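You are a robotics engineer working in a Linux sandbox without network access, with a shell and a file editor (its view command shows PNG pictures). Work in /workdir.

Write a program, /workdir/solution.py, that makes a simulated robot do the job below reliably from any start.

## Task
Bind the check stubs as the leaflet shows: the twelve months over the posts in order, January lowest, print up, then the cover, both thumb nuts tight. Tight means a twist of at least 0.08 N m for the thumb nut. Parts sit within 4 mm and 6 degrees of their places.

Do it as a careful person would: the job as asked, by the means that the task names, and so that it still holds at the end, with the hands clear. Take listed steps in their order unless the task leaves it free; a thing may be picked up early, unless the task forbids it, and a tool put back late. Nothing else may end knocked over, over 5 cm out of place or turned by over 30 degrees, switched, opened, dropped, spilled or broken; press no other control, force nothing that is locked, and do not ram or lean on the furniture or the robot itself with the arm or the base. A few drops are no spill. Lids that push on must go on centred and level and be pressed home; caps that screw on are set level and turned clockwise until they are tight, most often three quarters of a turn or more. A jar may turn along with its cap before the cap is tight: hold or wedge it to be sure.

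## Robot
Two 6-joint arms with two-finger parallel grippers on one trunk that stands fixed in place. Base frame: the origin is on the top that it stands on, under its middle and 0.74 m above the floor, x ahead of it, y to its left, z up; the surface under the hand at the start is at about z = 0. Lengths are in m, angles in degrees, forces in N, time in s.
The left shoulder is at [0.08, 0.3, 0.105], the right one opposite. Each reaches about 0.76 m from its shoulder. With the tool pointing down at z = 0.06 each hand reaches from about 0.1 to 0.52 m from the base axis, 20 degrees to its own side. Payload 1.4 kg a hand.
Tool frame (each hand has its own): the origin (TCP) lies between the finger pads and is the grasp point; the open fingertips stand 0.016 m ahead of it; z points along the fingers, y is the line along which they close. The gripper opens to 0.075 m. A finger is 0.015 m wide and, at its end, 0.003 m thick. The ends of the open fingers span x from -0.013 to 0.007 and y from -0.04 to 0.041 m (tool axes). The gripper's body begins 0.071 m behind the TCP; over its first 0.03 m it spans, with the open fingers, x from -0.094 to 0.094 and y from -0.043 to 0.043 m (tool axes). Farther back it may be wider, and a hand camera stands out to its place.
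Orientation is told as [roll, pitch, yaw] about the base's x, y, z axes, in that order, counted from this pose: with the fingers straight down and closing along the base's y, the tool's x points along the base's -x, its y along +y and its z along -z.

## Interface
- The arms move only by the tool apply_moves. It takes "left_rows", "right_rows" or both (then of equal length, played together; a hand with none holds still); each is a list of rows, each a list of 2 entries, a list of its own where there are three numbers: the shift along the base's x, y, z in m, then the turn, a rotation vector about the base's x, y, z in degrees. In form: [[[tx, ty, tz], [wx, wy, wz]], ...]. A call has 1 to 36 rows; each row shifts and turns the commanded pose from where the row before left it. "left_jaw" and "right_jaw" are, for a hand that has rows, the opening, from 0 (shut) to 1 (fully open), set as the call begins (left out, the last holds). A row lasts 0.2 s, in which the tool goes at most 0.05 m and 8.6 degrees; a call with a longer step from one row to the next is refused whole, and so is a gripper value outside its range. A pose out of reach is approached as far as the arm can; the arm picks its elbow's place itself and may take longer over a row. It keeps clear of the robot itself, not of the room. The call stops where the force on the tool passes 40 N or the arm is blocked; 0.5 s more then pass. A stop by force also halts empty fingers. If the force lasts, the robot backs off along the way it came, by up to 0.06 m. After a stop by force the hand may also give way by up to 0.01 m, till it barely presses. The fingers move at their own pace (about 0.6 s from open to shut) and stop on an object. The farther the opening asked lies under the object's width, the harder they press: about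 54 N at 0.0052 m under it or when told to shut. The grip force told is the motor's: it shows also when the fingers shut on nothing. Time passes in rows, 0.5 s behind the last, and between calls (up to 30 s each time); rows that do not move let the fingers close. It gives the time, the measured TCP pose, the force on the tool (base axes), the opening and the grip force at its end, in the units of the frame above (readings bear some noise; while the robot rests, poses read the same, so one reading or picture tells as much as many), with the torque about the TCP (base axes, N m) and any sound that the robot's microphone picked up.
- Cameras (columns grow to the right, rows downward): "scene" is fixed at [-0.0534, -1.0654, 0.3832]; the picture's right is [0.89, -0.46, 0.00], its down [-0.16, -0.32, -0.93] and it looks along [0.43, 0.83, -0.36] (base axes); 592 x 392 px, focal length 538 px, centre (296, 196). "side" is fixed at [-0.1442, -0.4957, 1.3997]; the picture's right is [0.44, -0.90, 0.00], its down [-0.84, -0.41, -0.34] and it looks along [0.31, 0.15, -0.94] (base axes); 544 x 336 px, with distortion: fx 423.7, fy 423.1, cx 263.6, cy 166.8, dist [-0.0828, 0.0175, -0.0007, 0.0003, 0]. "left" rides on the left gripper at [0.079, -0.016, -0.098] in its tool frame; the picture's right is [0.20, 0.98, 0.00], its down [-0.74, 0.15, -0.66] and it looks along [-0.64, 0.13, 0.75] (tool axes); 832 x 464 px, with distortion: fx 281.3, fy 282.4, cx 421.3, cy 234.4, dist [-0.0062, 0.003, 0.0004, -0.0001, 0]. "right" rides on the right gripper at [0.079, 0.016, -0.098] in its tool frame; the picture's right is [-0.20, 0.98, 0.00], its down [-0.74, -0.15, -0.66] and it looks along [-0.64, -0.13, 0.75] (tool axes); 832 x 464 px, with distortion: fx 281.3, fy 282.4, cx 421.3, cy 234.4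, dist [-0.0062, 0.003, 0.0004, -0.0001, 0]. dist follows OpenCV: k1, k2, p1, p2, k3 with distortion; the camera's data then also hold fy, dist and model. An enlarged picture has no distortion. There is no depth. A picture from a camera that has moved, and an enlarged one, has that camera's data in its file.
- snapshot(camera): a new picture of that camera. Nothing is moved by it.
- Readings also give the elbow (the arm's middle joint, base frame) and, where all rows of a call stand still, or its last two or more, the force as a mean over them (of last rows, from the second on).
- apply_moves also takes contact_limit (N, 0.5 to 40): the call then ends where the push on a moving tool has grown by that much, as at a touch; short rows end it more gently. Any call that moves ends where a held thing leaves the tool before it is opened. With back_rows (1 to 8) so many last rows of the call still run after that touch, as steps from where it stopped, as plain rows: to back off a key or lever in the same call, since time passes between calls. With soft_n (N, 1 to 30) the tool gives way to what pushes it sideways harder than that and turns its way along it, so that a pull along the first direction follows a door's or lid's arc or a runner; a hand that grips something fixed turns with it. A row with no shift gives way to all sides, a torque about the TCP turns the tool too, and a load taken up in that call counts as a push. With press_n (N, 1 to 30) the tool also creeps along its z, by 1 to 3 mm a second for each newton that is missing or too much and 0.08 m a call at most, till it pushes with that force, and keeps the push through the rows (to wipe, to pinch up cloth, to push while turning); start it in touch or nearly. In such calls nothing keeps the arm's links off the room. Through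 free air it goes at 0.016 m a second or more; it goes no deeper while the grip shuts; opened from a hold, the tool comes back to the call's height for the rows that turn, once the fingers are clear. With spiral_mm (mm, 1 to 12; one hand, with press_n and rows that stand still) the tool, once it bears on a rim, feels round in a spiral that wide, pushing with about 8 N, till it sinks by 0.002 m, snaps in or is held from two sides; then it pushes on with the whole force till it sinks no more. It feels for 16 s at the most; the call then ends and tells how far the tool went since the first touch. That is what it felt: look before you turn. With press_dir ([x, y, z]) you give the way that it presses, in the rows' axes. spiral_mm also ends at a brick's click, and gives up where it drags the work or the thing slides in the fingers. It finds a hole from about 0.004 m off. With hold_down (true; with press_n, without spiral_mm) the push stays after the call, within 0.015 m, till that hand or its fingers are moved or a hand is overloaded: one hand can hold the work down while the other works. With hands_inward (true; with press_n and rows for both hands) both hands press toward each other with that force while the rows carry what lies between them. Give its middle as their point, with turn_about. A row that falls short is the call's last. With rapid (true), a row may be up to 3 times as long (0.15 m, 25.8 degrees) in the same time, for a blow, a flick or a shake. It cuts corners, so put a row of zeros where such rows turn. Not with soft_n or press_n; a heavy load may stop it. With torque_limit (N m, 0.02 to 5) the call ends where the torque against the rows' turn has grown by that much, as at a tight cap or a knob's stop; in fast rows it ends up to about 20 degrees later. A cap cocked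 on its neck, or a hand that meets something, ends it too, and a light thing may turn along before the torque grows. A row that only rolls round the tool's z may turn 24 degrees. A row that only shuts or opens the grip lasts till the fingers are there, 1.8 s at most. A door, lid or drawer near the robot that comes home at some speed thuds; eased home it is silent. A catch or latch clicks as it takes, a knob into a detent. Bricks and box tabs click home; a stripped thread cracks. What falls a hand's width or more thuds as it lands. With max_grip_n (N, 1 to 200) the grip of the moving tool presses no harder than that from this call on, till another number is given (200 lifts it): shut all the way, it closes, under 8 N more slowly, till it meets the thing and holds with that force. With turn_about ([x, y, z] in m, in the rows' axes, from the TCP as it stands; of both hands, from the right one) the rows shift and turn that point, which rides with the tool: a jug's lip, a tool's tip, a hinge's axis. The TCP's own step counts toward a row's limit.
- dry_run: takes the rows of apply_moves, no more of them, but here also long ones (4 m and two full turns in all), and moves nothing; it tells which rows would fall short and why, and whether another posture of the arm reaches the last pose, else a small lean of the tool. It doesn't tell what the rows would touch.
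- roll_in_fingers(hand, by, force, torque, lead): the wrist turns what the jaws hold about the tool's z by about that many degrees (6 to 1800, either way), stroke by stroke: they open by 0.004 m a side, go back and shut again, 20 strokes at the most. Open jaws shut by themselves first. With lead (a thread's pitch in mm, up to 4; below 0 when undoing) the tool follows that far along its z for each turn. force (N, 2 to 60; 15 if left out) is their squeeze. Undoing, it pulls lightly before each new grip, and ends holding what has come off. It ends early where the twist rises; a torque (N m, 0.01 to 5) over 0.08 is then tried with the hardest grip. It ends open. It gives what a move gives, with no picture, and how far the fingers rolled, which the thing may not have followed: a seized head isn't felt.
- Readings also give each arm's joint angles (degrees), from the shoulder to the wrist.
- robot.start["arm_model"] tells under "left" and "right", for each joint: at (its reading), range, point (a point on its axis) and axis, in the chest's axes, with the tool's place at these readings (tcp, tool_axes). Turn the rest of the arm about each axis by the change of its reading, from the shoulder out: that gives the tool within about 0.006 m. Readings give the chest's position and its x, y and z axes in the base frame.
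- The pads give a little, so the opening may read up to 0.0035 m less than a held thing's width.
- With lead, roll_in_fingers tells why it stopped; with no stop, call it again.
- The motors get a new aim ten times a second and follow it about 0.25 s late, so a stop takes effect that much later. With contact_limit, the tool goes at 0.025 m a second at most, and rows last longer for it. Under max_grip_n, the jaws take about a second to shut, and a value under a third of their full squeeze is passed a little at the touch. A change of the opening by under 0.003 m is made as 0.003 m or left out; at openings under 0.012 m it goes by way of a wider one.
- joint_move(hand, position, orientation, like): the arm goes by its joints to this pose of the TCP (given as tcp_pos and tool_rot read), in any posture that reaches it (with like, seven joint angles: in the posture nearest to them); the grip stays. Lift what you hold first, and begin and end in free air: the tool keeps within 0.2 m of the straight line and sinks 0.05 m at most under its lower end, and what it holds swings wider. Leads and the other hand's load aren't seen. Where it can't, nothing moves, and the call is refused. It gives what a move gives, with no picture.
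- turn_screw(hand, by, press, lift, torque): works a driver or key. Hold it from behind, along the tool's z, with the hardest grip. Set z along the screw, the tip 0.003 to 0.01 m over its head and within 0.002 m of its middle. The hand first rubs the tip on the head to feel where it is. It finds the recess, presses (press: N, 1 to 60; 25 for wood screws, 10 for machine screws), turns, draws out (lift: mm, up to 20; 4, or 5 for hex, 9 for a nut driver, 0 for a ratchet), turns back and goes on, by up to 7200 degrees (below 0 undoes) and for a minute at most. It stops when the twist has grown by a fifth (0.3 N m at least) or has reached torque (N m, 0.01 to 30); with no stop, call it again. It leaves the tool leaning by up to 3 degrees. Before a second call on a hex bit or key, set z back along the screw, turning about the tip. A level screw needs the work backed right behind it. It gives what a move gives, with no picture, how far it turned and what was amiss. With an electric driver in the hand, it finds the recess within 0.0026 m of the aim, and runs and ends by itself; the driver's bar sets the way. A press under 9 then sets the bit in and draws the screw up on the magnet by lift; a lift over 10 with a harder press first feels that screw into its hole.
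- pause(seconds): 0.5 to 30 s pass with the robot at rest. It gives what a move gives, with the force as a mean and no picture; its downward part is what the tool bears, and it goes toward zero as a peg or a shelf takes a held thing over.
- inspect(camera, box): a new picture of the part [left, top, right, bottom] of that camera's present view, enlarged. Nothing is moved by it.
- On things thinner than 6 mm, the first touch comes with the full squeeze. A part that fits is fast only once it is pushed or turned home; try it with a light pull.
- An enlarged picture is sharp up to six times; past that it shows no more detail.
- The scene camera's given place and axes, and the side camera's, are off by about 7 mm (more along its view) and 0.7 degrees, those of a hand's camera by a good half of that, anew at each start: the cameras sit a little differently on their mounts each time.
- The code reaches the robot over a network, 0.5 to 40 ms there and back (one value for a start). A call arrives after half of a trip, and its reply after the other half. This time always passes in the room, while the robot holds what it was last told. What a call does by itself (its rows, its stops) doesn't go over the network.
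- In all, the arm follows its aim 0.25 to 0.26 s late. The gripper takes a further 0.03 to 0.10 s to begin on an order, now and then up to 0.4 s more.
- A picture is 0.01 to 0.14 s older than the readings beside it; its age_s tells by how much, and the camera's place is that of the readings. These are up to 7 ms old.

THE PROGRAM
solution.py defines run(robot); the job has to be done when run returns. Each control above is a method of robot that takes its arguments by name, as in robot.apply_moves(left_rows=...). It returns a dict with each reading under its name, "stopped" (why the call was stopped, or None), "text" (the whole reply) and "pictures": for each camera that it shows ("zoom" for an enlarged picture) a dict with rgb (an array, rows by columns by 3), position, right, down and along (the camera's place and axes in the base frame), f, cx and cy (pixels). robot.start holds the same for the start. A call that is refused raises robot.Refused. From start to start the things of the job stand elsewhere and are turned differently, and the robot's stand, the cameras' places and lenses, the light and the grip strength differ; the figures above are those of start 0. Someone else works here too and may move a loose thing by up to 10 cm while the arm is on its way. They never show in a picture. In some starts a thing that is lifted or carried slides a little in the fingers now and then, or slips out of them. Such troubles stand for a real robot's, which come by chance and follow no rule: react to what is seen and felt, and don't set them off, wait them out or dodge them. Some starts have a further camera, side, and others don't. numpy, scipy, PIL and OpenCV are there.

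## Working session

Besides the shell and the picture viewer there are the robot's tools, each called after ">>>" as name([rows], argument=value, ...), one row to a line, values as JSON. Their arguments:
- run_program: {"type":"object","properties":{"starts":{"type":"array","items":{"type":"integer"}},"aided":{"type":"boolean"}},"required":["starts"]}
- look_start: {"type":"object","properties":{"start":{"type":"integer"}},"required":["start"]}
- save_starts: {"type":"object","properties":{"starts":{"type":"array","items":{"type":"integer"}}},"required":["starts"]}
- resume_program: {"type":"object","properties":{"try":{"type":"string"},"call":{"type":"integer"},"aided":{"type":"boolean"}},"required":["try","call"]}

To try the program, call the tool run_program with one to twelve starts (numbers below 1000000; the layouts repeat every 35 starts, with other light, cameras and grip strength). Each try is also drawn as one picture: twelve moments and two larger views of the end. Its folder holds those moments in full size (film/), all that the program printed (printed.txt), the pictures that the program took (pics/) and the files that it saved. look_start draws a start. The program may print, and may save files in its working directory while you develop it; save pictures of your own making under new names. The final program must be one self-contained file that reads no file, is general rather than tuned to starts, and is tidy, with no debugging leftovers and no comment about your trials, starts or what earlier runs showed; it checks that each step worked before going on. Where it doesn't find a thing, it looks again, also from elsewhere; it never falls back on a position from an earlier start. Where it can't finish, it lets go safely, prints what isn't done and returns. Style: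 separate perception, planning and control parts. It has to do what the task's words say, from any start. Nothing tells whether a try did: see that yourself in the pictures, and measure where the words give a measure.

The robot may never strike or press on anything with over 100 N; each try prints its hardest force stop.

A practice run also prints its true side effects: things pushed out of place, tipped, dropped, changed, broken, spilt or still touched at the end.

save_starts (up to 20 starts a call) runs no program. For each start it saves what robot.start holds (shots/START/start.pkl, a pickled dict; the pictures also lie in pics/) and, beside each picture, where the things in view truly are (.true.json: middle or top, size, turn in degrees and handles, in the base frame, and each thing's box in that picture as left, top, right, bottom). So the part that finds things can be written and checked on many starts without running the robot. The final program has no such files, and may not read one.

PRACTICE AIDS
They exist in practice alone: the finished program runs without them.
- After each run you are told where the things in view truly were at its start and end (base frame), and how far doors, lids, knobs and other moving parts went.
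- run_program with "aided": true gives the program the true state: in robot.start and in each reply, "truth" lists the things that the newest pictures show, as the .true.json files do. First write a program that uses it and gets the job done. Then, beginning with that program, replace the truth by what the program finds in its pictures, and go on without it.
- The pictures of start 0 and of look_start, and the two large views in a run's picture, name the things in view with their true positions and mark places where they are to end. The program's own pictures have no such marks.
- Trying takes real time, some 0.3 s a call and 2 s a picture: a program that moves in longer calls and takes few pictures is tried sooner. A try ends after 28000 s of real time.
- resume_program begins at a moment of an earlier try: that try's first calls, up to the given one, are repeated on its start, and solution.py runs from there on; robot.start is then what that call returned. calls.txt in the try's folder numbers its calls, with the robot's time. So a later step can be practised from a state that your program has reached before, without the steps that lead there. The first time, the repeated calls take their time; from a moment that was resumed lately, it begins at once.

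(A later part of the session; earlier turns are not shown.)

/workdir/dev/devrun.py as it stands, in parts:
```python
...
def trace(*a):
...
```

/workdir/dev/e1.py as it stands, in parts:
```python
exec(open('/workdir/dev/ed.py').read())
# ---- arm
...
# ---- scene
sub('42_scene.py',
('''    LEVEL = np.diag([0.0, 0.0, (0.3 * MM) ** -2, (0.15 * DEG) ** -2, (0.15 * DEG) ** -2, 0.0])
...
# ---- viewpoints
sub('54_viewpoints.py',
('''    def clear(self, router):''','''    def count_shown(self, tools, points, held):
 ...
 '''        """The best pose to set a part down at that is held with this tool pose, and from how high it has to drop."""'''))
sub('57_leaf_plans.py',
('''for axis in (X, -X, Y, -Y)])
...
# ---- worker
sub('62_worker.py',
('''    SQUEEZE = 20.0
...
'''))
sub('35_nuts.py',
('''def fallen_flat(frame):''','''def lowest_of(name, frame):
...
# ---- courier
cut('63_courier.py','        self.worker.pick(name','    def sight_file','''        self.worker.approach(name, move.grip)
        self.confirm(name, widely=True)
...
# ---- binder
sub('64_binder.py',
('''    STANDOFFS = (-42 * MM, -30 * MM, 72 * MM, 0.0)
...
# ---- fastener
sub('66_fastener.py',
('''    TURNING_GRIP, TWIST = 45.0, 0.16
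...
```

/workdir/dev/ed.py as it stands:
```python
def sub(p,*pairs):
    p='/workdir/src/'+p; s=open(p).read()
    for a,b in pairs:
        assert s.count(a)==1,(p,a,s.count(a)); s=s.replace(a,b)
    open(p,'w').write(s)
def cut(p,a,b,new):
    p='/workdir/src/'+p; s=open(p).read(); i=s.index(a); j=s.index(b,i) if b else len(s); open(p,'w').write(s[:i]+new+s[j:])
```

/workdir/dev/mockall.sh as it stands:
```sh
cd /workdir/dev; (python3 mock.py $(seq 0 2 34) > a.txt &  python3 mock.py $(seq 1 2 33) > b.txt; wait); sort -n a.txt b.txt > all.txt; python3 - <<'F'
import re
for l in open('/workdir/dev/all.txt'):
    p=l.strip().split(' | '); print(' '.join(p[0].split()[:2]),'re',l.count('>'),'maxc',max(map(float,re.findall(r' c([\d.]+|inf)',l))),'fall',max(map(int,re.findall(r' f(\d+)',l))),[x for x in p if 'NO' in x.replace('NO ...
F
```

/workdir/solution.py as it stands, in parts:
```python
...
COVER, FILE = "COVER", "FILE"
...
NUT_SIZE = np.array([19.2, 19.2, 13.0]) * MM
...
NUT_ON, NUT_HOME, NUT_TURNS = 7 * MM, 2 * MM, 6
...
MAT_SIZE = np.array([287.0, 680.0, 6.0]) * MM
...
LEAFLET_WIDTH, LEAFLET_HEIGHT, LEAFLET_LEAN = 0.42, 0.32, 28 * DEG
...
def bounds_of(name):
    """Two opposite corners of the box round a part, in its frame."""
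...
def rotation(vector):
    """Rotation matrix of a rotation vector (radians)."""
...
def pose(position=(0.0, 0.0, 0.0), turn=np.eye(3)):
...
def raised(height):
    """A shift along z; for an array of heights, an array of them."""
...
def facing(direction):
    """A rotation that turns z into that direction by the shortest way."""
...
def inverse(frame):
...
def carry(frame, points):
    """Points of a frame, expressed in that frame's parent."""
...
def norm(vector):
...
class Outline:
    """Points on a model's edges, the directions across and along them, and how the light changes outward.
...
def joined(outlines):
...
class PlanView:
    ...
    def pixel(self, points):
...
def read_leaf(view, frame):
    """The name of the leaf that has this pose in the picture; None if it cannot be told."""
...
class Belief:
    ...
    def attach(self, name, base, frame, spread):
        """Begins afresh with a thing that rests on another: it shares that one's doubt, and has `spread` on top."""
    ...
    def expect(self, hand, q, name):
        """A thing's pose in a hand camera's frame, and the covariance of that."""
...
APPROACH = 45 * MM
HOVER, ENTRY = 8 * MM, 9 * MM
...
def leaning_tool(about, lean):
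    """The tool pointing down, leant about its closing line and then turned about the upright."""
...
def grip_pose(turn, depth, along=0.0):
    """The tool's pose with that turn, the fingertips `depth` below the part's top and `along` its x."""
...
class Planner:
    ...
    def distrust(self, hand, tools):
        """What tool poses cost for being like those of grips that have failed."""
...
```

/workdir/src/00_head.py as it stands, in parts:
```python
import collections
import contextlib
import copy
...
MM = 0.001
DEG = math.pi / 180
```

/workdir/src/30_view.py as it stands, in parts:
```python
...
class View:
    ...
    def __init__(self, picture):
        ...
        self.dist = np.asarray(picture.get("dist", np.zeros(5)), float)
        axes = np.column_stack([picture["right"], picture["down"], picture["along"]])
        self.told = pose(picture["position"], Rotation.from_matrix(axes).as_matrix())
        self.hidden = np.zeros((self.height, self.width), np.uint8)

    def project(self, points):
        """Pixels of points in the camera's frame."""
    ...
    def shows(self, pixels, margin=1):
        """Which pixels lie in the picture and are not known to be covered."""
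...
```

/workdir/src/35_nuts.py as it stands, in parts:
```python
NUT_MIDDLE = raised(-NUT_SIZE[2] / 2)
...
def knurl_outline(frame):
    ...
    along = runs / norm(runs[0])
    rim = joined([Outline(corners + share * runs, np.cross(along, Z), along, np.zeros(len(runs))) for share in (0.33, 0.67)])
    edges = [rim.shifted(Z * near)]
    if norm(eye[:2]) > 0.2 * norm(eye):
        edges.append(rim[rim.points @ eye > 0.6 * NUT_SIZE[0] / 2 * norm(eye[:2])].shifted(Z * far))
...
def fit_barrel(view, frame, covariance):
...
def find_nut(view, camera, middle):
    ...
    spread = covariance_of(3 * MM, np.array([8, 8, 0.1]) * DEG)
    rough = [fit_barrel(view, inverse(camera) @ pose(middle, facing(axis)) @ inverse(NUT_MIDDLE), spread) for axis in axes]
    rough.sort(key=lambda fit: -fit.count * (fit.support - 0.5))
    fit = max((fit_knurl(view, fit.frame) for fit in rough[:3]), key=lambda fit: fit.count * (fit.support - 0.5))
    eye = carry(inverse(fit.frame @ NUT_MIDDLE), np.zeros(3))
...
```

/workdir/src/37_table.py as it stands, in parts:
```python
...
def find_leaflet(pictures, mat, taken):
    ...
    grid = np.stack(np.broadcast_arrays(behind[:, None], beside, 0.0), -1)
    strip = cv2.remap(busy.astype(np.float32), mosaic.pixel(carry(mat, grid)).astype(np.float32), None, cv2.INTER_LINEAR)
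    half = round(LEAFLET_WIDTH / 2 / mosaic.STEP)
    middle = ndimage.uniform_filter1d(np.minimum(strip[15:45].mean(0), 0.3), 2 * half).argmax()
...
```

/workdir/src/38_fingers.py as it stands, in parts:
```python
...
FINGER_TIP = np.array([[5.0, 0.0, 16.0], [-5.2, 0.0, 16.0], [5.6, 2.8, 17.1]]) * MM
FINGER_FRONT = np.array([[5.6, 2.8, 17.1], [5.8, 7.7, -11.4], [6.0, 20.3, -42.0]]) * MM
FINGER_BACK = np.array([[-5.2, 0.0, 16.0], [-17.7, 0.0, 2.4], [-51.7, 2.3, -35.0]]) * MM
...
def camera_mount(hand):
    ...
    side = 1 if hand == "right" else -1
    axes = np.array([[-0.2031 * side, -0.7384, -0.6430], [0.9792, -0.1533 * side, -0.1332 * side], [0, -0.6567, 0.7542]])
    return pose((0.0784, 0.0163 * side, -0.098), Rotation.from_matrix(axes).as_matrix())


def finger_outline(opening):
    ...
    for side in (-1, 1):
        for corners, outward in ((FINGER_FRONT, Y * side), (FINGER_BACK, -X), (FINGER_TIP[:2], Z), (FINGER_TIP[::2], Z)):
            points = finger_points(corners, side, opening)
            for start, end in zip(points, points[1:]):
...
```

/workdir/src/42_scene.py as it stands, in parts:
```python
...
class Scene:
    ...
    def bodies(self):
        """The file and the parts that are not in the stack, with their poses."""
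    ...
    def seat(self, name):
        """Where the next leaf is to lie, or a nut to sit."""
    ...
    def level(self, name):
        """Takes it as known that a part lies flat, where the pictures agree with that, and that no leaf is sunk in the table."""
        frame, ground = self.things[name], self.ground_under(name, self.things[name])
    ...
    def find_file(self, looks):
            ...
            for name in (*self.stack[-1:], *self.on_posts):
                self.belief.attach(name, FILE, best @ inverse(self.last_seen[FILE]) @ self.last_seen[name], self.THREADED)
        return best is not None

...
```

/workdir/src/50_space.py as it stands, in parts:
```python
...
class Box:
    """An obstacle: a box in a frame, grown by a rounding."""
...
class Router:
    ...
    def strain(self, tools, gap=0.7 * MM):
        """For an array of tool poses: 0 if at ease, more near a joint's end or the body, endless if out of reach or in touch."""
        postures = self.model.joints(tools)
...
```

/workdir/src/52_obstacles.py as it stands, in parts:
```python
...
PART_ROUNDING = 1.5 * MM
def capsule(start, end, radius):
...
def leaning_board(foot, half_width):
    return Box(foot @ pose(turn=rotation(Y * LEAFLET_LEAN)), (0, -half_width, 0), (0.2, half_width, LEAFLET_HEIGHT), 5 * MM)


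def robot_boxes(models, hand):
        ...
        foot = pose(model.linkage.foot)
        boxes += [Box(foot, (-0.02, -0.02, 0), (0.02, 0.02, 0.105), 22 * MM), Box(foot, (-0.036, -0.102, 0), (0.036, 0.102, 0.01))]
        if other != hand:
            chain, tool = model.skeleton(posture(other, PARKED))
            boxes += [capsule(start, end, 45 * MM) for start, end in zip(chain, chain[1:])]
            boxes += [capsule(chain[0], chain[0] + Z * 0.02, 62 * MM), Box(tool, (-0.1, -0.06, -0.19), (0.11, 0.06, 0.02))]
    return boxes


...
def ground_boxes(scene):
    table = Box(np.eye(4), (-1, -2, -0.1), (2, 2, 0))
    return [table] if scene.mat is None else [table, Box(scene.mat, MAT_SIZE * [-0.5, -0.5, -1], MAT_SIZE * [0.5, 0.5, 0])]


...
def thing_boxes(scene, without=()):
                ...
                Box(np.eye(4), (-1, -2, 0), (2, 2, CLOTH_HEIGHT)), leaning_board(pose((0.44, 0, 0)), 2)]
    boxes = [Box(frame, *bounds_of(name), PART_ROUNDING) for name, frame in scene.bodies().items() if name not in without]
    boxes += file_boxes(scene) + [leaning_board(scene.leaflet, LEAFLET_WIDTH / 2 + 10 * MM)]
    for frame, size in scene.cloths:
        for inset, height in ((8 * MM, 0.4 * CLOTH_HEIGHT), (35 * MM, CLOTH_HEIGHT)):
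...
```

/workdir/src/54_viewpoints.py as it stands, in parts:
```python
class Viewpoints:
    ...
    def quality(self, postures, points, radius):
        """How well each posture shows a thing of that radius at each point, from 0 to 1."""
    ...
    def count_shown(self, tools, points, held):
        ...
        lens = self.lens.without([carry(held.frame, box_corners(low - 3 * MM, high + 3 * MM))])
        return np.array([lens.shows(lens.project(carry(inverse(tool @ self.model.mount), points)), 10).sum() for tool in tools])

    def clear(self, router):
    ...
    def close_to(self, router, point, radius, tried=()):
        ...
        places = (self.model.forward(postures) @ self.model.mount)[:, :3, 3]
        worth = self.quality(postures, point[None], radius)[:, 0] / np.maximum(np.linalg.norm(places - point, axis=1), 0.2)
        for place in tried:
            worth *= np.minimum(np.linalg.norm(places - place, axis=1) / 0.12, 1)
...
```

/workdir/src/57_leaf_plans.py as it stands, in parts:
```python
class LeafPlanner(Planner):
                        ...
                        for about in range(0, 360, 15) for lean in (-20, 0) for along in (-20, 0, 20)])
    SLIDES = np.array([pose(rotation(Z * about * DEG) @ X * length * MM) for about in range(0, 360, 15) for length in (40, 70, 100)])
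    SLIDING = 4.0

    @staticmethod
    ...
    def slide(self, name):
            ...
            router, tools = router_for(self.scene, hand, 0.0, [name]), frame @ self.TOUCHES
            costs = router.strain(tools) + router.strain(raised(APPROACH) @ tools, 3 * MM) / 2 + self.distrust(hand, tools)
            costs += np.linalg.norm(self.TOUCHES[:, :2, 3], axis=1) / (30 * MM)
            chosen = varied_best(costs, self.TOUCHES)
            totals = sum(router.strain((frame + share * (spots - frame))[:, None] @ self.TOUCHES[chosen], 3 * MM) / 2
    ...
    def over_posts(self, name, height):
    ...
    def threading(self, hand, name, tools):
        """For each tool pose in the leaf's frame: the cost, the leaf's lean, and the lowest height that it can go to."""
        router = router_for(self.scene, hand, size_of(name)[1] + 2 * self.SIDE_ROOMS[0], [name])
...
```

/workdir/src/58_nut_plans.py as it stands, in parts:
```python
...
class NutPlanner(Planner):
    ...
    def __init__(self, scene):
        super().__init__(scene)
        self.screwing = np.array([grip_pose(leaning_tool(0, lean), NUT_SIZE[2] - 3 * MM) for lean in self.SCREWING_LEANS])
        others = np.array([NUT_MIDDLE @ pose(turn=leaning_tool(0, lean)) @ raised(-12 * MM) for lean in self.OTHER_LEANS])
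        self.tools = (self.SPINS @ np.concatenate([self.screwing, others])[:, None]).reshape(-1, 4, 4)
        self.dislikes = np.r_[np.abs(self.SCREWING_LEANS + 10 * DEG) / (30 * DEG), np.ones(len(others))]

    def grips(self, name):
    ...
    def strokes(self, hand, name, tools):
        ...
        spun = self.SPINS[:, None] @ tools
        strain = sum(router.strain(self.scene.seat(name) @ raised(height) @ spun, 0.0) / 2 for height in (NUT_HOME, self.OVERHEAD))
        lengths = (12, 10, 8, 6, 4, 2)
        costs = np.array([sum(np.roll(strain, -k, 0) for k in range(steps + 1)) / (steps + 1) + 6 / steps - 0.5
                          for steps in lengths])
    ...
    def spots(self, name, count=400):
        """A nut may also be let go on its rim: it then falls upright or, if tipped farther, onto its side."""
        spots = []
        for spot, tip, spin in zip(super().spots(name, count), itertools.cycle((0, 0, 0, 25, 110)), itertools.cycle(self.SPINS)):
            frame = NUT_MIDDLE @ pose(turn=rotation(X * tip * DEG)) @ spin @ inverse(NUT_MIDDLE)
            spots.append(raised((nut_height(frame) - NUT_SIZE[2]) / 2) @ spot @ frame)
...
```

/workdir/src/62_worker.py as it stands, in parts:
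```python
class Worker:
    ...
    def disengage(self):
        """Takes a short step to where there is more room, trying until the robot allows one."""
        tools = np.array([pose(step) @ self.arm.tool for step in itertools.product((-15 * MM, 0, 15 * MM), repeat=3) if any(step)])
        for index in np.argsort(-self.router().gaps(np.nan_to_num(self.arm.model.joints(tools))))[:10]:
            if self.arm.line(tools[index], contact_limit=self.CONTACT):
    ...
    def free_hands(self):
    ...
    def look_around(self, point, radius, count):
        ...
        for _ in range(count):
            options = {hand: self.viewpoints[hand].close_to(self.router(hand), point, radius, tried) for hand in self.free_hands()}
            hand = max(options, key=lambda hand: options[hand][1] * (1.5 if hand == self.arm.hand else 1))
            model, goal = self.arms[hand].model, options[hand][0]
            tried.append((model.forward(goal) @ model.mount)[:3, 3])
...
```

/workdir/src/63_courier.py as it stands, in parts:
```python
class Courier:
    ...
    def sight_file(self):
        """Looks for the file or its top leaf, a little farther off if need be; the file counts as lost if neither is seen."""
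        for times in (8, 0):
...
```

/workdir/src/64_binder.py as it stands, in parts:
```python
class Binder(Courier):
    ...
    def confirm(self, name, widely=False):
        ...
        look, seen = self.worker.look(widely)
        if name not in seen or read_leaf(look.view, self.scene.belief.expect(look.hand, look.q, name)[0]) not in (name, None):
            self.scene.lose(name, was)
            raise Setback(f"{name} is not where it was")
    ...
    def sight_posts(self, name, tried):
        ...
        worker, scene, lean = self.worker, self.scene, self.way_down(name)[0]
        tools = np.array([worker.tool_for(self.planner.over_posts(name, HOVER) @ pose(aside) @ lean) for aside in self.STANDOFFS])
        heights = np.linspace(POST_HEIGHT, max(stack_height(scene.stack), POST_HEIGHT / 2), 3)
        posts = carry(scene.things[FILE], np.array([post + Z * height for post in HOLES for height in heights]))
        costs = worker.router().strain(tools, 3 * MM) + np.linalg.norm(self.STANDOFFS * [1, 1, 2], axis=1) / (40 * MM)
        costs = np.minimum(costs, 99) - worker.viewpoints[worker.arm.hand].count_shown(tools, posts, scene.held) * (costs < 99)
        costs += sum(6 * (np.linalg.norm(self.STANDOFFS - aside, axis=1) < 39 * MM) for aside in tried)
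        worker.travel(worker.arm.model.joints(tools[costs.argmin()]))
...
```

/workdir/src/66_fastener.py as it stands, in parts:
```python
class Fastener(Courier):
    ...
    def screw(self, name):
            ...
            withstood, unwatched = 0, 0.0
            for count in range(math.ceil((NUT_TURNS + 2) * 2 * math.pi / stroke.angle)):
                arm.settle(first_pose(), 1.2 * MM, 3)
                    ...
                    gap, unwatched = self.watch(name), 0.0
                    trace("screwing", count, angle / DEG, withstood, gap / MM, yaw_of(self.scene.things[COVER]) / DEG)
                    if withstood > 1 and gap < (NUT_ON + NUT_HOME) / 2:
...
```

```bash
cd /workdir; python3 - <<'F'
exec(open('/workdir/dev/ed.py').read())
sub('00_head.py',('import collections\n','''"""Binds the check stubs: twelve months and the cover go over the posts, then both thumb nuts are screwed tight.

Perception  fits the outlines of the known parts to the hand cameras' pictures and keeps a joint estimate of
            the parts' places and of the arms' errors.
Planning    chooses hands, grips, places to set a part down, and collision-free routes.
Control     moves the arms, checks each step by sight or by feel, and tries again after a setback.
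"""
'''))
sub('30_view.py',('''        axes = np.column_stack([picture["right"], picture["down"], picture["along"]])
        self.told = pose(picture["position"], Rotation.from_matrix(axes).as_matrix())
''',''))
sub('66_fastener.py',('for count in range(math.ceil','for _ in range(math.ceil'),('trace("screwing", count, ','trace("screwing", '))
sub('35_nuts.py',('''    rim = joined([Outline(corners + share * runs, np.cross(along, Z), along, np.zeros(len(runs))) for share in (0.33, 0.67)])
''','''    rim = joined([Outline(corners + share * runs, np.cross(along, Z), along, np.zeros(len(runs)))
                  for share in (0.33, 0.67)])
'''),('''    rough = [fit_barrel(view, inverse(camera) @ pose(middle, facing(axis)) @ inverse(NUT_MIDDLE), spread) for axis in axes]
''','''    rough = [fit_barrel(view, inverse(camera) @ pose(middle, facing(axis)) @ inverse(NUT_MIDDLE), spread)
             for axis in axes]
'''))
sub('37_table.py',('''    strip = cv2.remap(busy.astype(np.float32), mosaic.pixel(carry(mat, grid)).astype(np.float32), None, cv2.INTER_LINEAR)
''','''    pixels = mosaic.pixel(carry(mat, grid)).astype(np.float32)
    strip = cv2.remap(busy.astype(np.float32), pixels, None, cv2.INTER_LINEAR)
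'''))
sub('38_fingers.py',('''    axes = np.array([[-0.2031 * side, -0.7384, -0.6430], [0.9792, -0.1533 * side, -0.1332 * side], [0, -0.6567, 0.7542]])
''','''    axes = np.array([[-0.2031 * side, -0.7384, -0.6430],
                     [0.9792, -0.1533 * side, -0.1332 * side],
                     [0, -0.6567, 0.7542]])
'''),('''        for corners, outward in ((FINGER_FRONT, Y * side), (FINGER_BACK, -X), (FINGER_TIP[:2], Z), (FINGER_TIP[::2], Z)):
''','''        edges = (FINGER_FRONT, Y * side), (FINGER_BACK, -X), (FINGER_TIP[:2], Z), (FINGER_TIP[::2], Z)
        for corners, outward in edges:
'''))
sub('42_scene.py',('''"""Takes it as known that a part lies flat, where the pictures agree with that, and that no leaf is sunk in the table."""''','''"""Takes it as known that a part lies flat, where the pictures agree, and that no leaf is sunk in the table."""'''),
('''                self.belief.attach(name, FILE, best @ inverse(self.last_seen[FILE]) @ self.last_seen[name], self.THREADED)
''','''                carried = best @ inverse(self.last_seen[FILE]) @ self.last_seen[name]
                self.belief.attach(name, FILE, carried, self.THREADED)
'''))
sub('50_space.py',('''"""For an array of tool poses: 0 if at ease, more near a joint's end or the body, endless if out of reach or in touch."""''','''"""For each tool pose: 0 if at ease, more near a joint's end or the body, endless out of reach or in touch."""'''))
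sub('52_obstacles.py',('''    return Box(foot @ pose(turn=rotation(Y * LEAFLET_LEAN)), (0, -half_width, 0), (0.2, half_width, LEAFLET_HEIGHT), 5 * MM)
''','''    frame = foot @ pose(turn=rotation(Y * LEAFLET_LEAN))
    return Box(frame, (0, -half_width, 0), (0.2, half_width, LEAFLET_HEIGHT), 5 * MM)
'''),('''        boxes += [Box(foot, (-0.02, -0.02, 0), (0.02, 0.02, 0.105), 22 * MM), Box(foot, (-0.036, -0.102, 0), (0.036, 0.102, 0.01))]
''','''        boxes += [Box(foot, (-0.02, -0.02, 0), (0.02, 0.02, 0.105), 22 * MM),
                  Box(foot, (-0.036, -0.102, 0), (0.036, 0.102, 0.01))]
'''),('''            boxes += [capsule(chain[0], chain[0] + Z * 0.02, 62 * MM), Box(tool, (-0.1, -0.06, -0.19), (0.11, 0.06, 0.02))]
''','''            boxes += [capsule(chain[0], chain[0] + Z * 0.02, 62 * MM),
                      Box(tool, (-0.1, -0.06, -0.19), (0.11, 0.06, 0.02))]
'''),('''    return [table] if scene.mat is None else [table, Box(scene.mat, MAT_SIZE * [-0.5, -0.5, -1], MAT_SIZE * [0.5, 0.5, 0])]
''','''    if scene.mat is None:
        return [table]
    return [table, Box(scene.mat, MAT_SIZE * [-0.5, -0.5, -1], MAT_SIZE * [0.5, 0.5, 0])]
'''),('''    boxes = [Box(frame, *bounds_of(name), PART_ROUNDING) for name, frame in scene.bodies().items() if name not in without]
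''','''    boxes = [Box(frame, *bounds_of(name), PART_ROUNDING)
             for name, frame in scene.bodies().items() if name not in without]
'''))
sub('54_viewpoints.py',('''        return np.array([lens.shows(lens.project(carry(inverse(tool @ self.model.mount), points)), 10).sum() for tool in tools])
''','''        cameras = tools @ self.model.mount
        return np.array([lens.shows(lens.project(carry(inverse(camera), points)), 10).sum() for camera in cameras])
'''),('''        worth = self.quality(postures, point[None], radius)[:, 0] / np.maximum(np.linalg.norm(places - point, axis=1), 0.2)
''','''        distances = np.linalg.norm(places - point, axis=1)
        worth = self.quality(postures, point[None], radius)[:, 0] / np.maximum(distances, 0.2)
'''))
sub('57_leaf_plans.py',('''    SLIDES = np.array([pose(rotation(Z * about * DEG) @ X * length * MM) for about in range(0, 360, 15) for length in (40, 70, 100)])
''','''    SLIDES = np.array([pose(rotation(Z * about * DEG) @ X * length * MM)
                       for about in range(0, 360, 15) for length in (40, 70, 100)])
'''),('''            costs = router.strain(tools) + router.strain(raised(APPROACH) @ tools, 3 * MM) / 2 + self.distrust(hand, tools)
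            costs += np.linalg.norm(self.TOUCHES[:, :2, 3], axis=1) / (30 * MM)
''','''            costs = router.strain(tools) + router.strain(raised(APPROACH) @ tools, 3 * MM) / 2
            costs += self.distrust(hand, tools) + np.linalg.norm(self.TOUCHES[:, :2, 3], axis=1) / (30 * MM)
'''),('''"""For each tool pose in the leaf's frame: the cost, the leaf's lean, and the lowest height that it can go to."""''','''"""For each tool pose in the leaf's frame: the cost, the leaf's lean, and the lowest height it can go to."""'''))
sub('58_nut_plans.py',('''        self.screwing = np.array([grip_pose(leaning_tool(0, lean), NUT_SIZE[2] - 3 * MM) for lean in self.SCREWING_LEANS])
        others = np.array([NUT_MIDDLE @ pose(turn=leaning_tool(0, lean)) @ raised(-12 * MM) for lean in self.OTHER_LEANS])
''','''        self.screwing = np.array([grip_pose(leaning_tool(0, lean), NUT_SIZE[2] - 3 * MM)
                                  for lean in self.SCREWING_LEANS])
        others = np.array([NUT_MIDDLE @ pose(turn=leaning_tool(0, lean)) @ raised(-12 * MM)
                           for lean in self.OTHER_LEANS])
'''),('''        strain = sum(router.strain(self.scene.seat(name) @ raised(height) @ spun, 0.0) / 2 for height in (NUT_HOME, self.OVERHEAD))
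''','''        strain = sum(router.strain(self.scene.seat(name) @ raised(height) @ spun, 0.0) / 2
                     for height in (NUT_HOME, self.OVERHEAD))
'''),('''        spots = []
        for spot, tip, spin in zip(super().spots(name, count), itertools.cycle((0, 0, 0, 25, 110)), itertools.cycle(self.SPINS)):
''','''        spots, tips = [], itertools.cycle((0, 0, 0, 25, 110))
        for spot, tip, spin in zip(super().spots(name, count), tips, itertools.cycle(self.SPINS)):
'''))
sub('62_worker.py',('''        tools = np.array([pose(step) @ self.arm.tool for step in itertools.product((-15 * MM, 0, 15 * MM), repeat=3) if any(step)])
''','''        steps = itertools.product((-15 * MM, 0, 15 * MM), repeat=3)
        tools = np.array([pose(step) @ self.arm.tool for step in steps if any(step)])
'''),('''            options = {hand: self.viewpoints[hand].close_to(self.router(hand), point, radius, tried) for hand in self.free_hands()}
''','''            options = {hand: self.viewpoints[hand].close_to(self.router(hand), point, radius, tried)
                       for hand in self.free_hands()}
'''))
sub('63_courier.py',('''"""Looks for the file or its top leaf, a little farther off if need be; the file counts as lost if neither is seen."""''','''"""Looks for the file or its top leaf, farther off if need be; the file is lost if neither is seen."""'''))
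sub('64_binder.py',('''        if name not in seen or read_leaf(look.view, self.scene.belief.expect(look.hand, look.q, name)[0]) not in (name, None):
''','''        as_seen = self.scene.belief.expect(look.hand, look.q, name)[0] if name in seen else None
        if as_seen is None or read_leaf(look.view, as_seen) not in (name, None):
'''),('''        tools = np.array([worker.tool_for(self.planner.over_posts(name, HOVER) @ pose(aside) @ lean) for aside in self.STANDOFFS])
''','''        hover = self.planner.over_posts(name, HOVER)
        tools = np.array([worker.tool_for(hover @ pose(aside) @ lean) for aside in self.STANDOFFS])
'''),('''        costs = np.minimum(costs, 99) - worker.viewpoints[worker.arm.hand].count_shown(tools, posts, scene.held) * (costs < 99)
''','''        shown = worker.viewpoints[worker.arm.hand].count_shown(tools, posts, scene.held)
        costs = np.minimum(costs, 99) - shown * (costs < 99)
'''))
F
awk 'length>120 && !/trace\(/ {print FILENAME":"FNR": "$0}' src/*.py; grep -n "collections\|\.told" src/*.py dev/mock.py dev/devrun.py; python3 build.py final; python3 -m pyflakes solution.py 2>&1 | head; sed -n 18,30p src/38_fingers.py
```

```text
2870 lines
python3.13: No module named pyflakes
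                     [0, -0.6567, 0.7542]])
    return pose((0.0784, 0.0163 * side, -0.098), Rotation.from_matrix(axes).as_matrix())


def finger_outline(opening):
    edges = []
    for side in (-1, 1):
        edges = (FINGER_FRONT, Y * side), (FINGER_BACK, -X), (FINGER_TIP[:2], Z), (FINGER_TIP[::2], Z)
        for corners, outward in edges:
            points = finger_points(corners, side, opening)
            for start, end in zip(points, points[1:]):
                edges.append(straight_edge(0.85 * start + 0.15 * end, 0.15 * start + 0.85 * end, outward, 1))
    return joined(edges)
```

```bash
cd /workdir; bash dev/mockall.sh 2>&1 | cut -c1-200
```

```text
0 9s re 1 maxc 3.4 fall 62 []
1 11s re 2 maxc 3.0 fall 55 ['1 11s EARLY COV r-1 a-15 u-10 >']
2 10s re 1 maxc 1.9 fall 74 []
3 12s re 2 maxc 1.1 fall 62 []
4 9s re 1 maxc 2.4 fall 55 ['COV SLID> l+1 a-30 u-5 c0.2 f2']
5 8s re 0 maxc 2.8 fall 62 []
6 8s re 0 maxc 1.9 fall 62 []
7 10s re 1 maxc 0.7 fall 55 []
8 12s re 3 maxc 2.9 fall 60 ['8 12s EARLY COV r+1 a-20 u37 >']
9 11s re 2 maxc 4.0 fall 60 []
10 12s re 2 maxc 1.3 fall 55 ['MAY SLID> l+1 a-25 u-5 c0.1 f30']
11 9s re 1 maxc 2.9 fall 60 ['11 9s EARLY COV l+1 a-5 u26 >']
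12 7s re 0 maxc 2.1 fall 55 []
13 7s re 0 maxc 1.4 fall 60 []
14 10s re 2 maxc 0.9 fall 55 []
15 14s re 6 maxc 3.4 fall 55 []
16 8s re 0 maxc 2.7 fall 55 []
17 10s re 2 maxc 1.8 fall 60 ['17 10s EARLY OCT l+1 a20 u32 >', 'EARLY FIR l l-10 >']
18 10s re 2 maxc 0.9 fall 55 []
19 15s re 4 maxc 1.9 fall 74 ['COV SLID> l+1 a-35 u-6 c0.4 f2']
20 11s re 2 maxc 2.3 fall 62 []
21 8s re 0 maxc 3.5 fall 62 []
22 8s re 0 maxc 2.8 fall 62 []
23 7s re 0 maxc 1.8 fall 55 []
24 7s re 0 maxc 3.5 fall 68 []
25 9s re 1 maxc 2.9 fall 60 []
26 10s re 2 maxc 0.9 fall 60 []
27 9s re 1 maxc 1.0 fall 55 []
28 10s re 1 maxc 0.7 fall 55 []
29 13s re 3 maxc 1.1 fall 60 ['MAY SLID> r-1 a-20 u4 c0.8 f24', 'JUL SLID> r-1 a-20 u4 c0.0 f1']
30 9s re 1 maxc 1.7 fall 55 []
31 9s re 1 maxc 1.0 fall 62 []
32 9s re 1 maxc 1.9 fall 74 []
33 11s re 2 maxc 1.9 fall 74 []
34 13s re 3 maxc 1.9 fall 74 []
```

```bash
cd /workdir; python3 - <<'F'
exec(open('/workdir/dev/ed.py').read())
sub('38_fingers.py',('''        edges = (FINGER_FRONT, Y * side), (FINGER_BACK, -X), (FINGER_TIP[:2], Z), (FINGER_TIP[::2], Z)
        for corners, outward in edges:
''','''        borders = (FINGER_FRONT, Y * side), (FINGER_BACK, -X), (FINGER_TIP[:2], Z), (FINGER_TIP[::2], Z)
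        for corners, outward in borders:
'''))
F
diff -U6 -r bak/src_f src | grep -v '^diff\|^---' | cut -c1-130 | sed -n 25,330p
```

```text
-        axes = np.column_stack([picture["right"], picture["down"], picture["along"]])
-        self.told = pose(picture["position"], Rotation.from_matrix(axes).as_matrix())
         self.hidden = np.zeros((self.height, self.width), np.uint8)
 
     def project(self, points):
         """Pixels of points in the camera's frame."""
         points = np.asarray(points, float)
         depth = np.maximum(points[..., 2], 1e-3)
+++ src/35_nuts.py	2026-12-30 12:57:35.951903729 +0000
@@ -25,13 +25,14 @@
     """The same edges with the teeth of the knurl."""
     eye, near, far = nut_ends(frame)
     radial = circle_edge(np.zeros(3), 1.0, 0, 2 * NUT_TEETH).points
     corners = radial * (NUT_SIZE[0] / 2 - TOOTH_DEPTH * (np.arange(len(radial)) % 2))[:, None]
     runs = np.roll(corners, -1, axis=0) - corners
     along = runs / norm(runs[0])
-    rim = joined([Outline(corners + share * runs, np.cross(along, Z), along, np.zeros(len(runs))) for share in (0.33, 0.67)])
+    rim = joined([Outline(corners + share * runs, np.cross(along, Z), along, np.zeros(len(runs)))
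+                  for share in (0.33, 0.67)])
     edges = [rim.shifted(Z * near)]
     if norm(eye[:2]) > 0.2 * norm(eye):
         edges.append(rim[rim.points @ eye > 0.6 * NUT_SIZE[0] / 2 * norm(eye[:2])].shifted(Z * far))
         aside = np.cross(Z, eye) / norm(eye[:2])
         bearing = (corners @ aside) / (norm(eye[:2]) - corners @ eye / norm(eye[:2]))
         for side, tooth in ((-1, corners[bearing.argmin()]), (1, corners[bearing.argmax()])):
@@ -82,13 +83,14 @@
 def find_nut(view, camera, middle):
     """Looks in an enlarged picture for a nut that lies anyhow about that point; gives its fit or None."""
     axes = [rotation(Z * about * DEG) @ rotation(Y * tip * DEG) @ Z
             for tip, abouts in ((0, [0]), (27, range(0, 360, 45)), (60, range(0, 360, 45)), (90, range(0, 180, 20)))
             for about in abouts]
     spread = covariance_of(3 * MM, np.array([8, 8, 0.1]) * DEG)
-    rough = [fit_barrel(view, inverse(camera) @ pose(middle, facing(axis)) @ inverse(NUT_MIDDLE), spread) for axis in axes]
+    rough = [fit_barrel(view, inverse(camera) @ pose(middle, facing(axis)) @ inverse(NUT_MIDDLE), spread)
+             for axis in axes]
     rough.sort(key=lambda fit: -fit.count * (fit.support - 0.5))
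     fit = max((fit_knurl(view, fit.frame) for fit in rough[:3]), key=lambda fit: fit.count * (fit.support - 0.5))
     eye = carry(inverse(fit.frame @ NUT_MIDDLE), np.zeros(3))
     trace("find nut", fit.support, fit.count, eye[2] / norm(eye), shows_bore(view, fit.frame))
     if fit.support < 0.8 or fit.count < 75 or abs(eye[2]) < 0.3 * norm(eye):
         return None
+++ src/37_table.py	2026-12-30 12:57:35.952064379 +0000
@@ -7,13 +7,14 @@
 def find_leaflet(pictures, mat, taken):
     """The middle of the leaflet's foot (x away from the robot): the stretch of close print behind the mat."""
     mosaic = Mosaic(pictures, 0.0, taken, 8 * MM)
     busy = mosaic.blend(lambda plan: np.abs(plan.edge_field()))
     behind, beside = MAT_SIZE[0] / 2 + np.arange(0.01, 0.13, mosaic.STEP), np.arange(-0.7, 0.7, mosaic.STEP)
     grid = np.stack(np.broadcast_arrays(behind[:, None], beside, 0.0), -1)
-    strip = cv2.remap(busy.astype(np.float32), mosaic.pixel(carry(mat, grid)).astype(np.float32), None, cv2.INTER_LINEAR)
+    pixels = mosaic.pixel(carry(mat, grid)).astype(np.float32)
+    strip = cv2.remap(busy.astype(np.float32), pixels, None, cv2.INTER_LINEAR)
     half = round(LEAFLET_WIDTH / 2 / mosaic.STEP)
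     middle = ndimage.uniform_filter1d(np.minimum(strip[15:45].mean(0), 0.3), 2 * half).argmax()
     depthwise = strip[:, max(middle - half, 0):middle + half].mean(1)
     foot = np.argmax(depthwise > (depthwise.min() + depthwise.max()) / 2)
     return mat @ pose((behind[foot], beside[middle], -MAT_TOP))
 
+++ src/38_fingers.py	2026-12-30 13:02:41.810983549 +0000
@@ -10,20 +10,23 @@
     return (corners + Y * opening / 2) * [1, side, 1]
 
 
 def camera_mount(hand):
     """Where a hand's camera is meant to be, in the tool's frame."""
     side = 1 if hand == "right" else -1
-    axes = np.array([[-0.2031 * side, -0.7384, -0.6430], [0.9792, -0.1533 * side, -0.1332 * side], [0, -0.6567, 0.7542]])
+    axes = np.array([[-0.2031 * side, -0.7384, -0.6430],
+                     [0.9792, -0.1533 * side, -0.1332 * side],
+                     [0, -0.6567, 0.7542]])
     return pose((0.0784, 0.0163 * side, -0.098), Rotation.from_matrix(axes).as_matrix())
 
 
 def finger_outline(opening):
     edges = []
     for side in (-1, 1):
-        for corners, outward in ((FINGER_FRONT, Y * side), (FINGER_BACK, -X), (FINGER_TIP[:2], Z), (FINGER_TIP[::2], Z)):
+        borders = (FINGER_FRONT, Y * side), (FINGER_BACK, -X), (FINGER_TIP[:2], Z), (FINGER_TIP[::2], Z)
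+        for corners, outward in borders:
             points = finger_points(corners, side, opening)
             for start, end in zip(points, points[1:]):
                 edges.append(straight_edge(0.85 * start + 0.15 * end, 0.15 * start + 0.85 * end, outward, 1))
     return joined(edges)
 
 
+++ src/42_scene.py	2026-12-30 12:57:35.952339479 +0000
@@ -104,13 +104,13 @@
             return MAT_TOP
         corners = carry(inverse(self.mat), corners_of(name, frame))[:, :2]
         clear = (corners.min(0) > MAT_SIZE[:2] / 2 + 6 * MM) | (corners.max(0) < -MAT_SIZE[:2] / 2 - 6 * MM)
         return 0.0 if clear.any() else None
 
     def level(self, name):
-        """Takes it as known that a part lies flat, where the pictures agree with that, and that no leaf is sunk in the table."""
+        """Takes it as known that a part lies flat, where the pictures agree, and that no leaf is sunk in the table."""
         frame, ground = self.things[name], self.ground_under(name, self.things[name])
         flat = flat_pose(*frame[:2, 3], (MAT_TOP / 2 if ground is None else ground) + size_of(name)[2], yaw_of(frame))
         allowed = 3 * self.belief.spread(name)[2:5] + [1.5 * MM, 1 * DEG, 1 * DEG]
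         if ground is not None and (np.abs(difference(frame, flat)[2:5]) < allowed).all():
             self.belief.know(name, flat, self.LEVEL)
         elif name in LEAVES and frame[2, 3] < flat[2, 3]:
@@ -258,13 +258,14 @@
             worth = sum(fit.count * (fit.support - 0.6) for fit in fits if fit.support > 0.7)
             if worth > most:
                 most, best = worth, frame
         if best is not None:
             self.belief.place(FILE, best, self.STANDING)
             for name in (*self.stack[-1:], *self.on_posts):
-                self.belief.attach(name, FILE, best @ inverse(self.last_seen[FILE]) @ self.last_seen[name], self.THREADED)
+                carried = best @ inverse(self.last_seen[FILE]) @ self.last_seen[name]
+                self.belief.attach(name, FILE, carried, self.THREADED)
         return best is not None
 
     def take_stock(self, looks):
         """Calibrates the arms on their first pictures and finds what lies on the table; tells whether it could."""
         fingers = {hand: find_fingers([look.view for look in looks if look.hand == hand], inverse(model.mount))
                    for hand, model in self.belief.models.items()}
+++ src/50_space.py	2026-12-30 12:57:35.952450489 +0000
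@@ -96,13 +96,13 @@
         return np.minimum(upper_arm.min(1), body)
 
     def gaps(self, postures):
         return np.minimum(self.room(postures), 2 * self.own_room(postures))
 
     def strain(self, tools, gap=0.7 * MM):
-        """For an array of tool poses: 0 if at ease, more near a joint's end or the body, endless if out of reach or in touch."""
+        """For each tool pose: 0 if at ease, more near a joint's end or the body, endless out of reach or in touch."""
         postures = self.model.joints(tools)
         margins = self.model.linkage.margin(postures)
         strain = np.where(margins > self.JOINT_MARGIN, np.maximum(0, 2 - margins / (4 * DEG)), np.inf)
         reached = np.isfinite(strain)
         if reached.any():
             own = self.own_room(postures[reached])
+++ src/52_obstacles.py	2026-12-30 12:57:35.952663199 +0000
@@ -4,25 +4,28 @@
 
 def capsule(start, end, radius):
     return Box(pose(start, facing(end - start)), (0, 0, 0), (0, 0, norm(end - start)), radius)
 
 
 def leaning_board(foot, half_width):
-    return Box(foot @ pose(turn=rotation(Y * LEAFLET_LEAN)), (0, -half_width, 0), (0.2, half_width, LEAFLET_HEIGHT), 5 * MM)
+    frame = foot @ pose(turn=rotation(Y * LEAFLET_LEAN))
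+    return Box(frame, (0, -half_width, 0), (0.2, half_width, LEAFLET_HEIGHT), 5 * MM)
 
 
 def robot_boxes(models, hand):
     """The mast, the arms' feet, and the other arm where it is parked."""
     boxes = [capsule(Z * 0, Z * 0.06, 57 * MM), capsule(Z * 0.09, np.array([-0.1, 0.0, 0.7]), 40 * MM)]
     for other, model in models.items():
         foot = pose(model.linkage.foot)
-        boxes += [Box(foot, (-0.02, -0.02, 0), (0.02, 0.02, 0.105), 22 * MM), Box(foot, (-0.036, -0.102, 0), (0.036, 0.102, 0.01)
+        boxes += [Box(foot, (-0.02, -0.02, 0), (0.02, 0.02, 0.105), 22 * MM),
+                  Box(foot, (-0.036, -0.102, 0), (0.036, 0.102, 0.01))]
         if other != hand:
             chain, tool = model.skeleton(posture(other, PARKED))
             boxes += [capsule(start, end, 45 * MM) for start, end in zip(chain, chain[1:])]
-            boxes += [capsule(chain[0], chain[0] + Z * 0.02, 62 * MM), Box(tool, (-0.1, -0.06, -0.19), (0.11, 0.06, 0.02))]
+            boxes += [capsule(chain[0], chain[0] + Z * 0.02, 62 * MM),
+                      Box(tool, (-0.1, -0.06, -0.19), (0.11, 0.06, 0.02))]
     return boxes
 
 
 def keep_out_boxes(models):
     """The room round the mast and the arms' feet that the robot keeps its hands out of."""
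     boxes = [capsule(Z * 0, Z * 0.045, 56 * MM), capsule(Z * 0.09, np.array([-0.2, 0.0, 0.7]), 36 * MM)]
@@ -31,13 +34,15 @@
                   capsule(foot + (0, -0.077, 0.028), foot + (0, 0.077, 0.028), 47 * MM)]
     return boxes
 
 
 def ground_boxes(scene):
     table = Box(np.eye(4), (-1, -2, -0.1), (2, 2, 0))
-    return [table] if scene.mat is None else [table, Box(scene.mat, MAT_SIZE * [-0.5, -0.5, -1], MAT_SIZE * [0.5, 0.5, 0])]
+    if scene.mat is None:
+        return [table]
+    return [table, Box(scene.mat, MAT_SIZE * [-0.5, -0.5, -1], MAT_SIZE * [0.5, 0.5, 0])]
 
 
 def file_boxes(scene):
     """The posts and the stack; while the file is lost, all the room to which it may have been moved."""
     if FILE not in scene.things:
         return [Box(scene.last_seen[FILE], (-0.17, -0.14, 0), (0.17, 0.14, POST_HEIGHT + NUT_SIZE[2]))]
@@ -48,13 +53,14 @@
 
 def thing_boxes(scene, without=()):
     """All that stands on the table; until the file is first found, all the room in which something might."""
     if FILE not in scene.things and FILE not in scene.last_seen:
         return [Box(np.eye(4), (0.22, -2, 0), (2, 2, MAT_TOP + BASE_SIZE[2] + POST_HEIGHT + 15 * MM)),
                 Box(np.eye(4), (-1, -2, 0), (2, 2, CLOTH_HEIGHT)), leaning_board(pose((0.44, 0, 0)), 2)]
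-    boxes = [Box(frame, *bounds_of(name), PART_ROUNDING) for name, frame in scene.bodies().items() if name not in without]
+    boxes = [Box(frame, *bounds_of(name), PART_ROUNDING)
+             for name, frame in scene.bodies().items() if name not in without]
     boxes += file_boxes(scene) + [leaning_board(scene.leaflet, LEAFLET_WIDTH / 2 + 10 * MM)]
     for frame, size in scene.cloths:
         for inset, height in ((8 * MM, 0.4 * CLOTH_HEIGHT), (35 * MM, CLOTH_HEIGHT)):
             boxes.append(Box(frame, np.r_[inset - size / 2, 0], np.r_[size / 2 - inset, height]))
     return boxes
 
+++ src/54_viewpoints.py	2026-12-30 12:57:35.952966549 +0000
@@ -22,13 +22,14 @@
         return whole * np.clip(5 * steep - 2.8, 0, 1) * np.clip((READING_RANGE - distance) / 0.12, 0, 1)
 
     def count_shown(self, tools, points, held):
         """For each tool pose, how many of the points the camera shows past the fingers and the part that they hold."""
         low, high = bounds_of(held.name)
         lens = self.lens.without([carry(held.frame, box_corners(low - 3 * MM, high + 3 * MM))])
-        return np.array([lens.shows(lens.project(carry(inverse(tool @ self.model.mount), points)), 10).sum() for tool in tools])
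+        cameras = tools @ self.model.mount
+        return np.array([lens.shows(lens.project(carry(inverse(camera), points)), 10).sum() for camera in cameras])
 
     def clear(self, router):
         return self.postures[router.gaps(self.postures) > router.TRAVEL_GAP]
 
     def sweep(self, router, count, radius=55 * MM):
         """Postures that together show the work area; each shows most of what the earlier ones left out."""
@@ -41,10 +42,11 @@
             yield postures[best]
 
     def close_to(self, router, point, radius, tried=()):
         """A posture that shows a point from nearby, away from the camera places tried, and how well it does."""
         postures = self.clear(router)
         places = (self.model.forward(postures) @ self.model.mount)[:, :3, 3]
-        worth = self.quality(postures, point[None], radius)[:, 0] / np.maximum(np.linalg.norm(places - point, axis=1), 0.2)
+        distances = np.linalg.norm(places - point, axis=1)
+        worth = self.quality(postures, point[None], radius)[:, 0] / np.maximum(distances, 0.2)
         for place in tried:
             worth *= np.minimum(np.linalg.norm(places - place, axis=1) / 0.12, 1)
         return postures[worth.argmax()], worth.max()
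+++ src/57_leaf_plans.py	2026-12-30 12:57:35.953205569 +0000
@@ -2,13 +2,14 @@
     # Leans of a leaf about its holes' lower rims, which give the wrist more play over the posts.
     TILTS = np.array([0 * X, 4 * X, -4 * X, 4 * Y, -4 * Y, 6.5 * X, -6.5 * X]) * DEG
     RIMS = pose(HOLES.mean(0) - Z * PAD_SIZE[2])
     LEANS = RIMS @ np.array([pose(turn=rotation(tilt)) for tilt in TILTS]) @ inverse(RIMS)
     TOUCHES = np.array([grip_pose(leaning_tool(about * DEG, lean * DEG), 0.0, along * MM)
                         for about in range(0, 360, 15) for lean in (-20, 0) for along in (-20, 0, 20)])
-    SLIDES = np.array([pose(rotation(Z * about * DEG) @ X * length * MM) for about in range(0, 360, 15) for length in (40, 70, 10
+    SLIDES = np.array([pose(rotation(Z * about * DEG) @ X * length * MM)
+                       for about in range(0, 360, 15) for length in (40, 70, 100)])
     SLIDING = 4.0
 
     @staticmethod
     @functools.cache
     def grips(name):
         """Grips across a leaf's width. A lean towards the camera shows a post best."""
@@ -29,14 +30,14 @@
         """The best way to slide a leaf, under the shut fingertips, to a place where it is easier to take."""
         frame, best = self.scene.things[name], Move()
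         spots = self.slide_spots(name)
         onward = self.onward(name, spots) + self.SLIDING
         for hand in HANDS:
             router, tools = router_for(self.scene, hand, 0.0, [name]), frame @ self.TOUCHES
-            costs = router.strain(tools) + router.strain(raised(APPROACH) @ tools, 3 * MM) / 2 + self.distrust(hand, tools)
-            costs += np.linalg.norm(self.TOUCHES[:, :2, 3], axis=1) / (30 * MM)
+            costs = router.strain(tools) + router.strain(raised(APPROACH) @ tools, 3 * MM) / 2
+            costs += self.distrust(hand, tools) + np.linalg.norm(self.TOUCHES[:, :2, 3], axis=1) / (30 * MM)
             chosen = varied_best(costs, self.TOUCHES)
             totals = sum(router.strain((frame + share * (spots - frame))[:, None] @ self.TOUCHES[chosen], 3 * MM) / 2
                          for share in (0.5, 1.0)) + costs[chosen] + onward[:, None]
             if totals.min(initial=np.inf) < best.cost:
                 spot, index = np.unravel_index(totals.argmin(), totals.shape)
                 best = Move(totals.min(), Grip(hand, self.TOUCHES[chosen[index]], 0.0), spots[spot], slid=True)
@@ -54,13 +55,13 @@
 
     def over_posts(self, name, height):
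         """A leaf's pose with its underside that high over the posts' tips."""
         return self.scene.things[FILE] @ raised(POST_HEIGHT + size_of(name)[2] + height)
 
     def threading(self, hand, name, tools):
-        """For each tool pose in the leaf's frame: the cost, the leaf's lean, and the lowest height that it can go to."""
+        """For each tool pose in the leaf's frame: the cost, the leaf's lean, and the lowest height it can go to."""
         router = router_for(self.scene, hand, size_of(name)[1] + 2 * self.SIDE_ROOMS[0], [name])
         entry = sum(router.strain(self.over_posts(name, height) @ self.LEANS[:, None] @ tools) / 2
                     for height in (HOVER, -ENTRY)) + (np.linalg.norm(self.TILTS, axis=1)[:, None] / (3.3 * DEG)) ** 2
         costs, leans, lowest = entry.min(0), self.LEANS[entry.argmin(0)], np.full(len(tools), -ENTRY)
         seat = stack_height(self.scene.stack) - POST_HEIGHT + 2 * MM
         going = np.isfinite(costs)
+++ src/58_nut_plans.py	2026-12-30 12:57:35.953336379 +0000
@@ -13,14 +13,16 @@
     SPINS = np.array([flat_pose(0, 0, 0, -angle) for angle in np.arange(0, 2 * math.pi - 1e-6, SPIN)])
     SCREWING_LEANS = np.arange(-35, 21, 5) * DEG
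     OTHER_LEANS = np.array([30, 50, 60, 90, 145, 155, -50, -60, -90, -145, -155]) * DEG
 
     def __init__(self, scene):
         super().__init__(scene)
-        self.screwing = np.array([grip_pose(leaning_tool(0, lean), NUT_SIZE[2] - 3 * MM) for lean in self.SCREWING_LEANS])
-        others = np.array([NUT_MIDDLE @ pose(turn=leaning_tool(0, lean)) @ raised(-12 * MM) for lean in self.OTHER_LEANS])
+        self.screwing = np.array([grip_pose(leaning_tool(0, lean), NUT_SIZE[2] - 3 * MM)
+                                  for lean in self.SCREWING_LEANS])
+        others = np.array([NUT_MIDDLE @ pose(turn=leaning_tool(0, lean)) @ raised(-12 * MM)
+                           for lean in self.OTHER_LEANS])
         self.tools = (self.SPINS @ np.concatenate([self.screwing, others])[:, None]).reshape(-1, 4, 4)
         self.dislikes = np.r_[np.abs(self.SCREWING_LEANS + 10 * DEG) / (30 * DEG), np.ones(len(others))]
 
     def grips(self, name):
         """Grips across a nut's knurl, from all sides."""
         return self.tools, np.repeat(self.dislikes, len(self.SPINS))
@@ -30,13 +32,14 @@
         return np.repeat(costs + [np.inf] * len(self.OTHER_LEANS), len(self.SPINS))
 
     def strokes(self, hand, name, tools):
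         """For each tool pose in the nut's frame, the best stroke with it."""
         router = router_for(self.scene, hand, NUT_SIZE[1] + 2 * self.SIDE_ROOMS[0], [name])
         spun = self.SPINS[:, None] @ tools
-        strain = sum(router.strain(self.scene.seat(name) @ raised(height) @ spun, 0.0) / 2 for height in (NUT_HOME, self.OVERHEAD
```

```bash
cd /workdir; python3 build.py final; cat > dev/lint.py <<'F'
import ast, builtins, symtable, re, sys
src=open('/workdir/solution.py').read()
top=symtable.symtable(src,'s','exec')
defined={s.get_name() for s in top.get_symbols() if s.is_assigned() or s.is_imported() or s.is_namespace()}
used=set()
def walk(t):
    for s in t.get_symbols():
        if s.is_referenced() and (s.is_global() or t is top):
            used.add(s.get_name())
            if s.get_name() not in defined and not hasattr(builtins,s.get_name()): print('undefined',s.get_name(),t.get_name())
        if t.get_type()=='function' and s.is_local() and s.is_assigned() and not s.is_referenced() and s.get_name()!='_' and not s.is_free():
            # may be used by inner scopes
            def inner(u): return any((s.get_name() in [x.get_name() for x in c.get_symbols() if x.is_free()]) or inner(c) for c in u.get_children())
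            if not inner(t): print('unused local',s.get_name(),t.get_name())
    for c in t.get_children(): walk(c)
walk(top)
print('unused globals',sorted(defined-used))
tree=ast.parse(src)
attrs={n.attr for n in ast.walk(tree) if isinstance(n,ast.Attribute) and isinstance(n.ctx,ast.Load)}
names={n.id for n in ast.walk(tree) if isinstance(n,ast.Name) and isinstance(n.ctx,ast.Load)}
for c in ast.walk(tree):
    if isinstance(c,ast.ClassDef):
        for b in c.body:
            ns=[b.name] if isinstance(b,ast.FunctionDef) else [x.id for t in getattr(b,'targets',[]) for x in ast.walk(t) if isinstance(x,ast.Name)]
            for n in ns:
                if n not in attrs and n not in names and not n.startswith('__'): print('unused member',c.name,n)
stored={n.attr for n in ast.walk(tree) if isinstance(n,ast.Attribute) and isinstance(n.ctx,ast.Store)}
print('stored only',stored-attrs)
F
python3 dev/lint.py; python3 -c "import solution"; grep -n "open(\|truth\|pickle\|print(" solution.py
```

```text
2870 lines
unused local yaw search
unused local aside cylinder_sides
unused local along knurl_outline
unused local spread fit_knurl
unused local spread find_nut
unused local ink month_scores
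unused local beside observe
unused local lens count_shown
unused local boxes slide_spots
unused local wanted paced
unused local lean sight_posts
unused local hover sight_posts
unused local heights sight_posts
unused globals ['run']
stored only set()
2869:        print(f"Giving up: {setback}. Not done: {', '.join(job.undone()).lower()}.")
```

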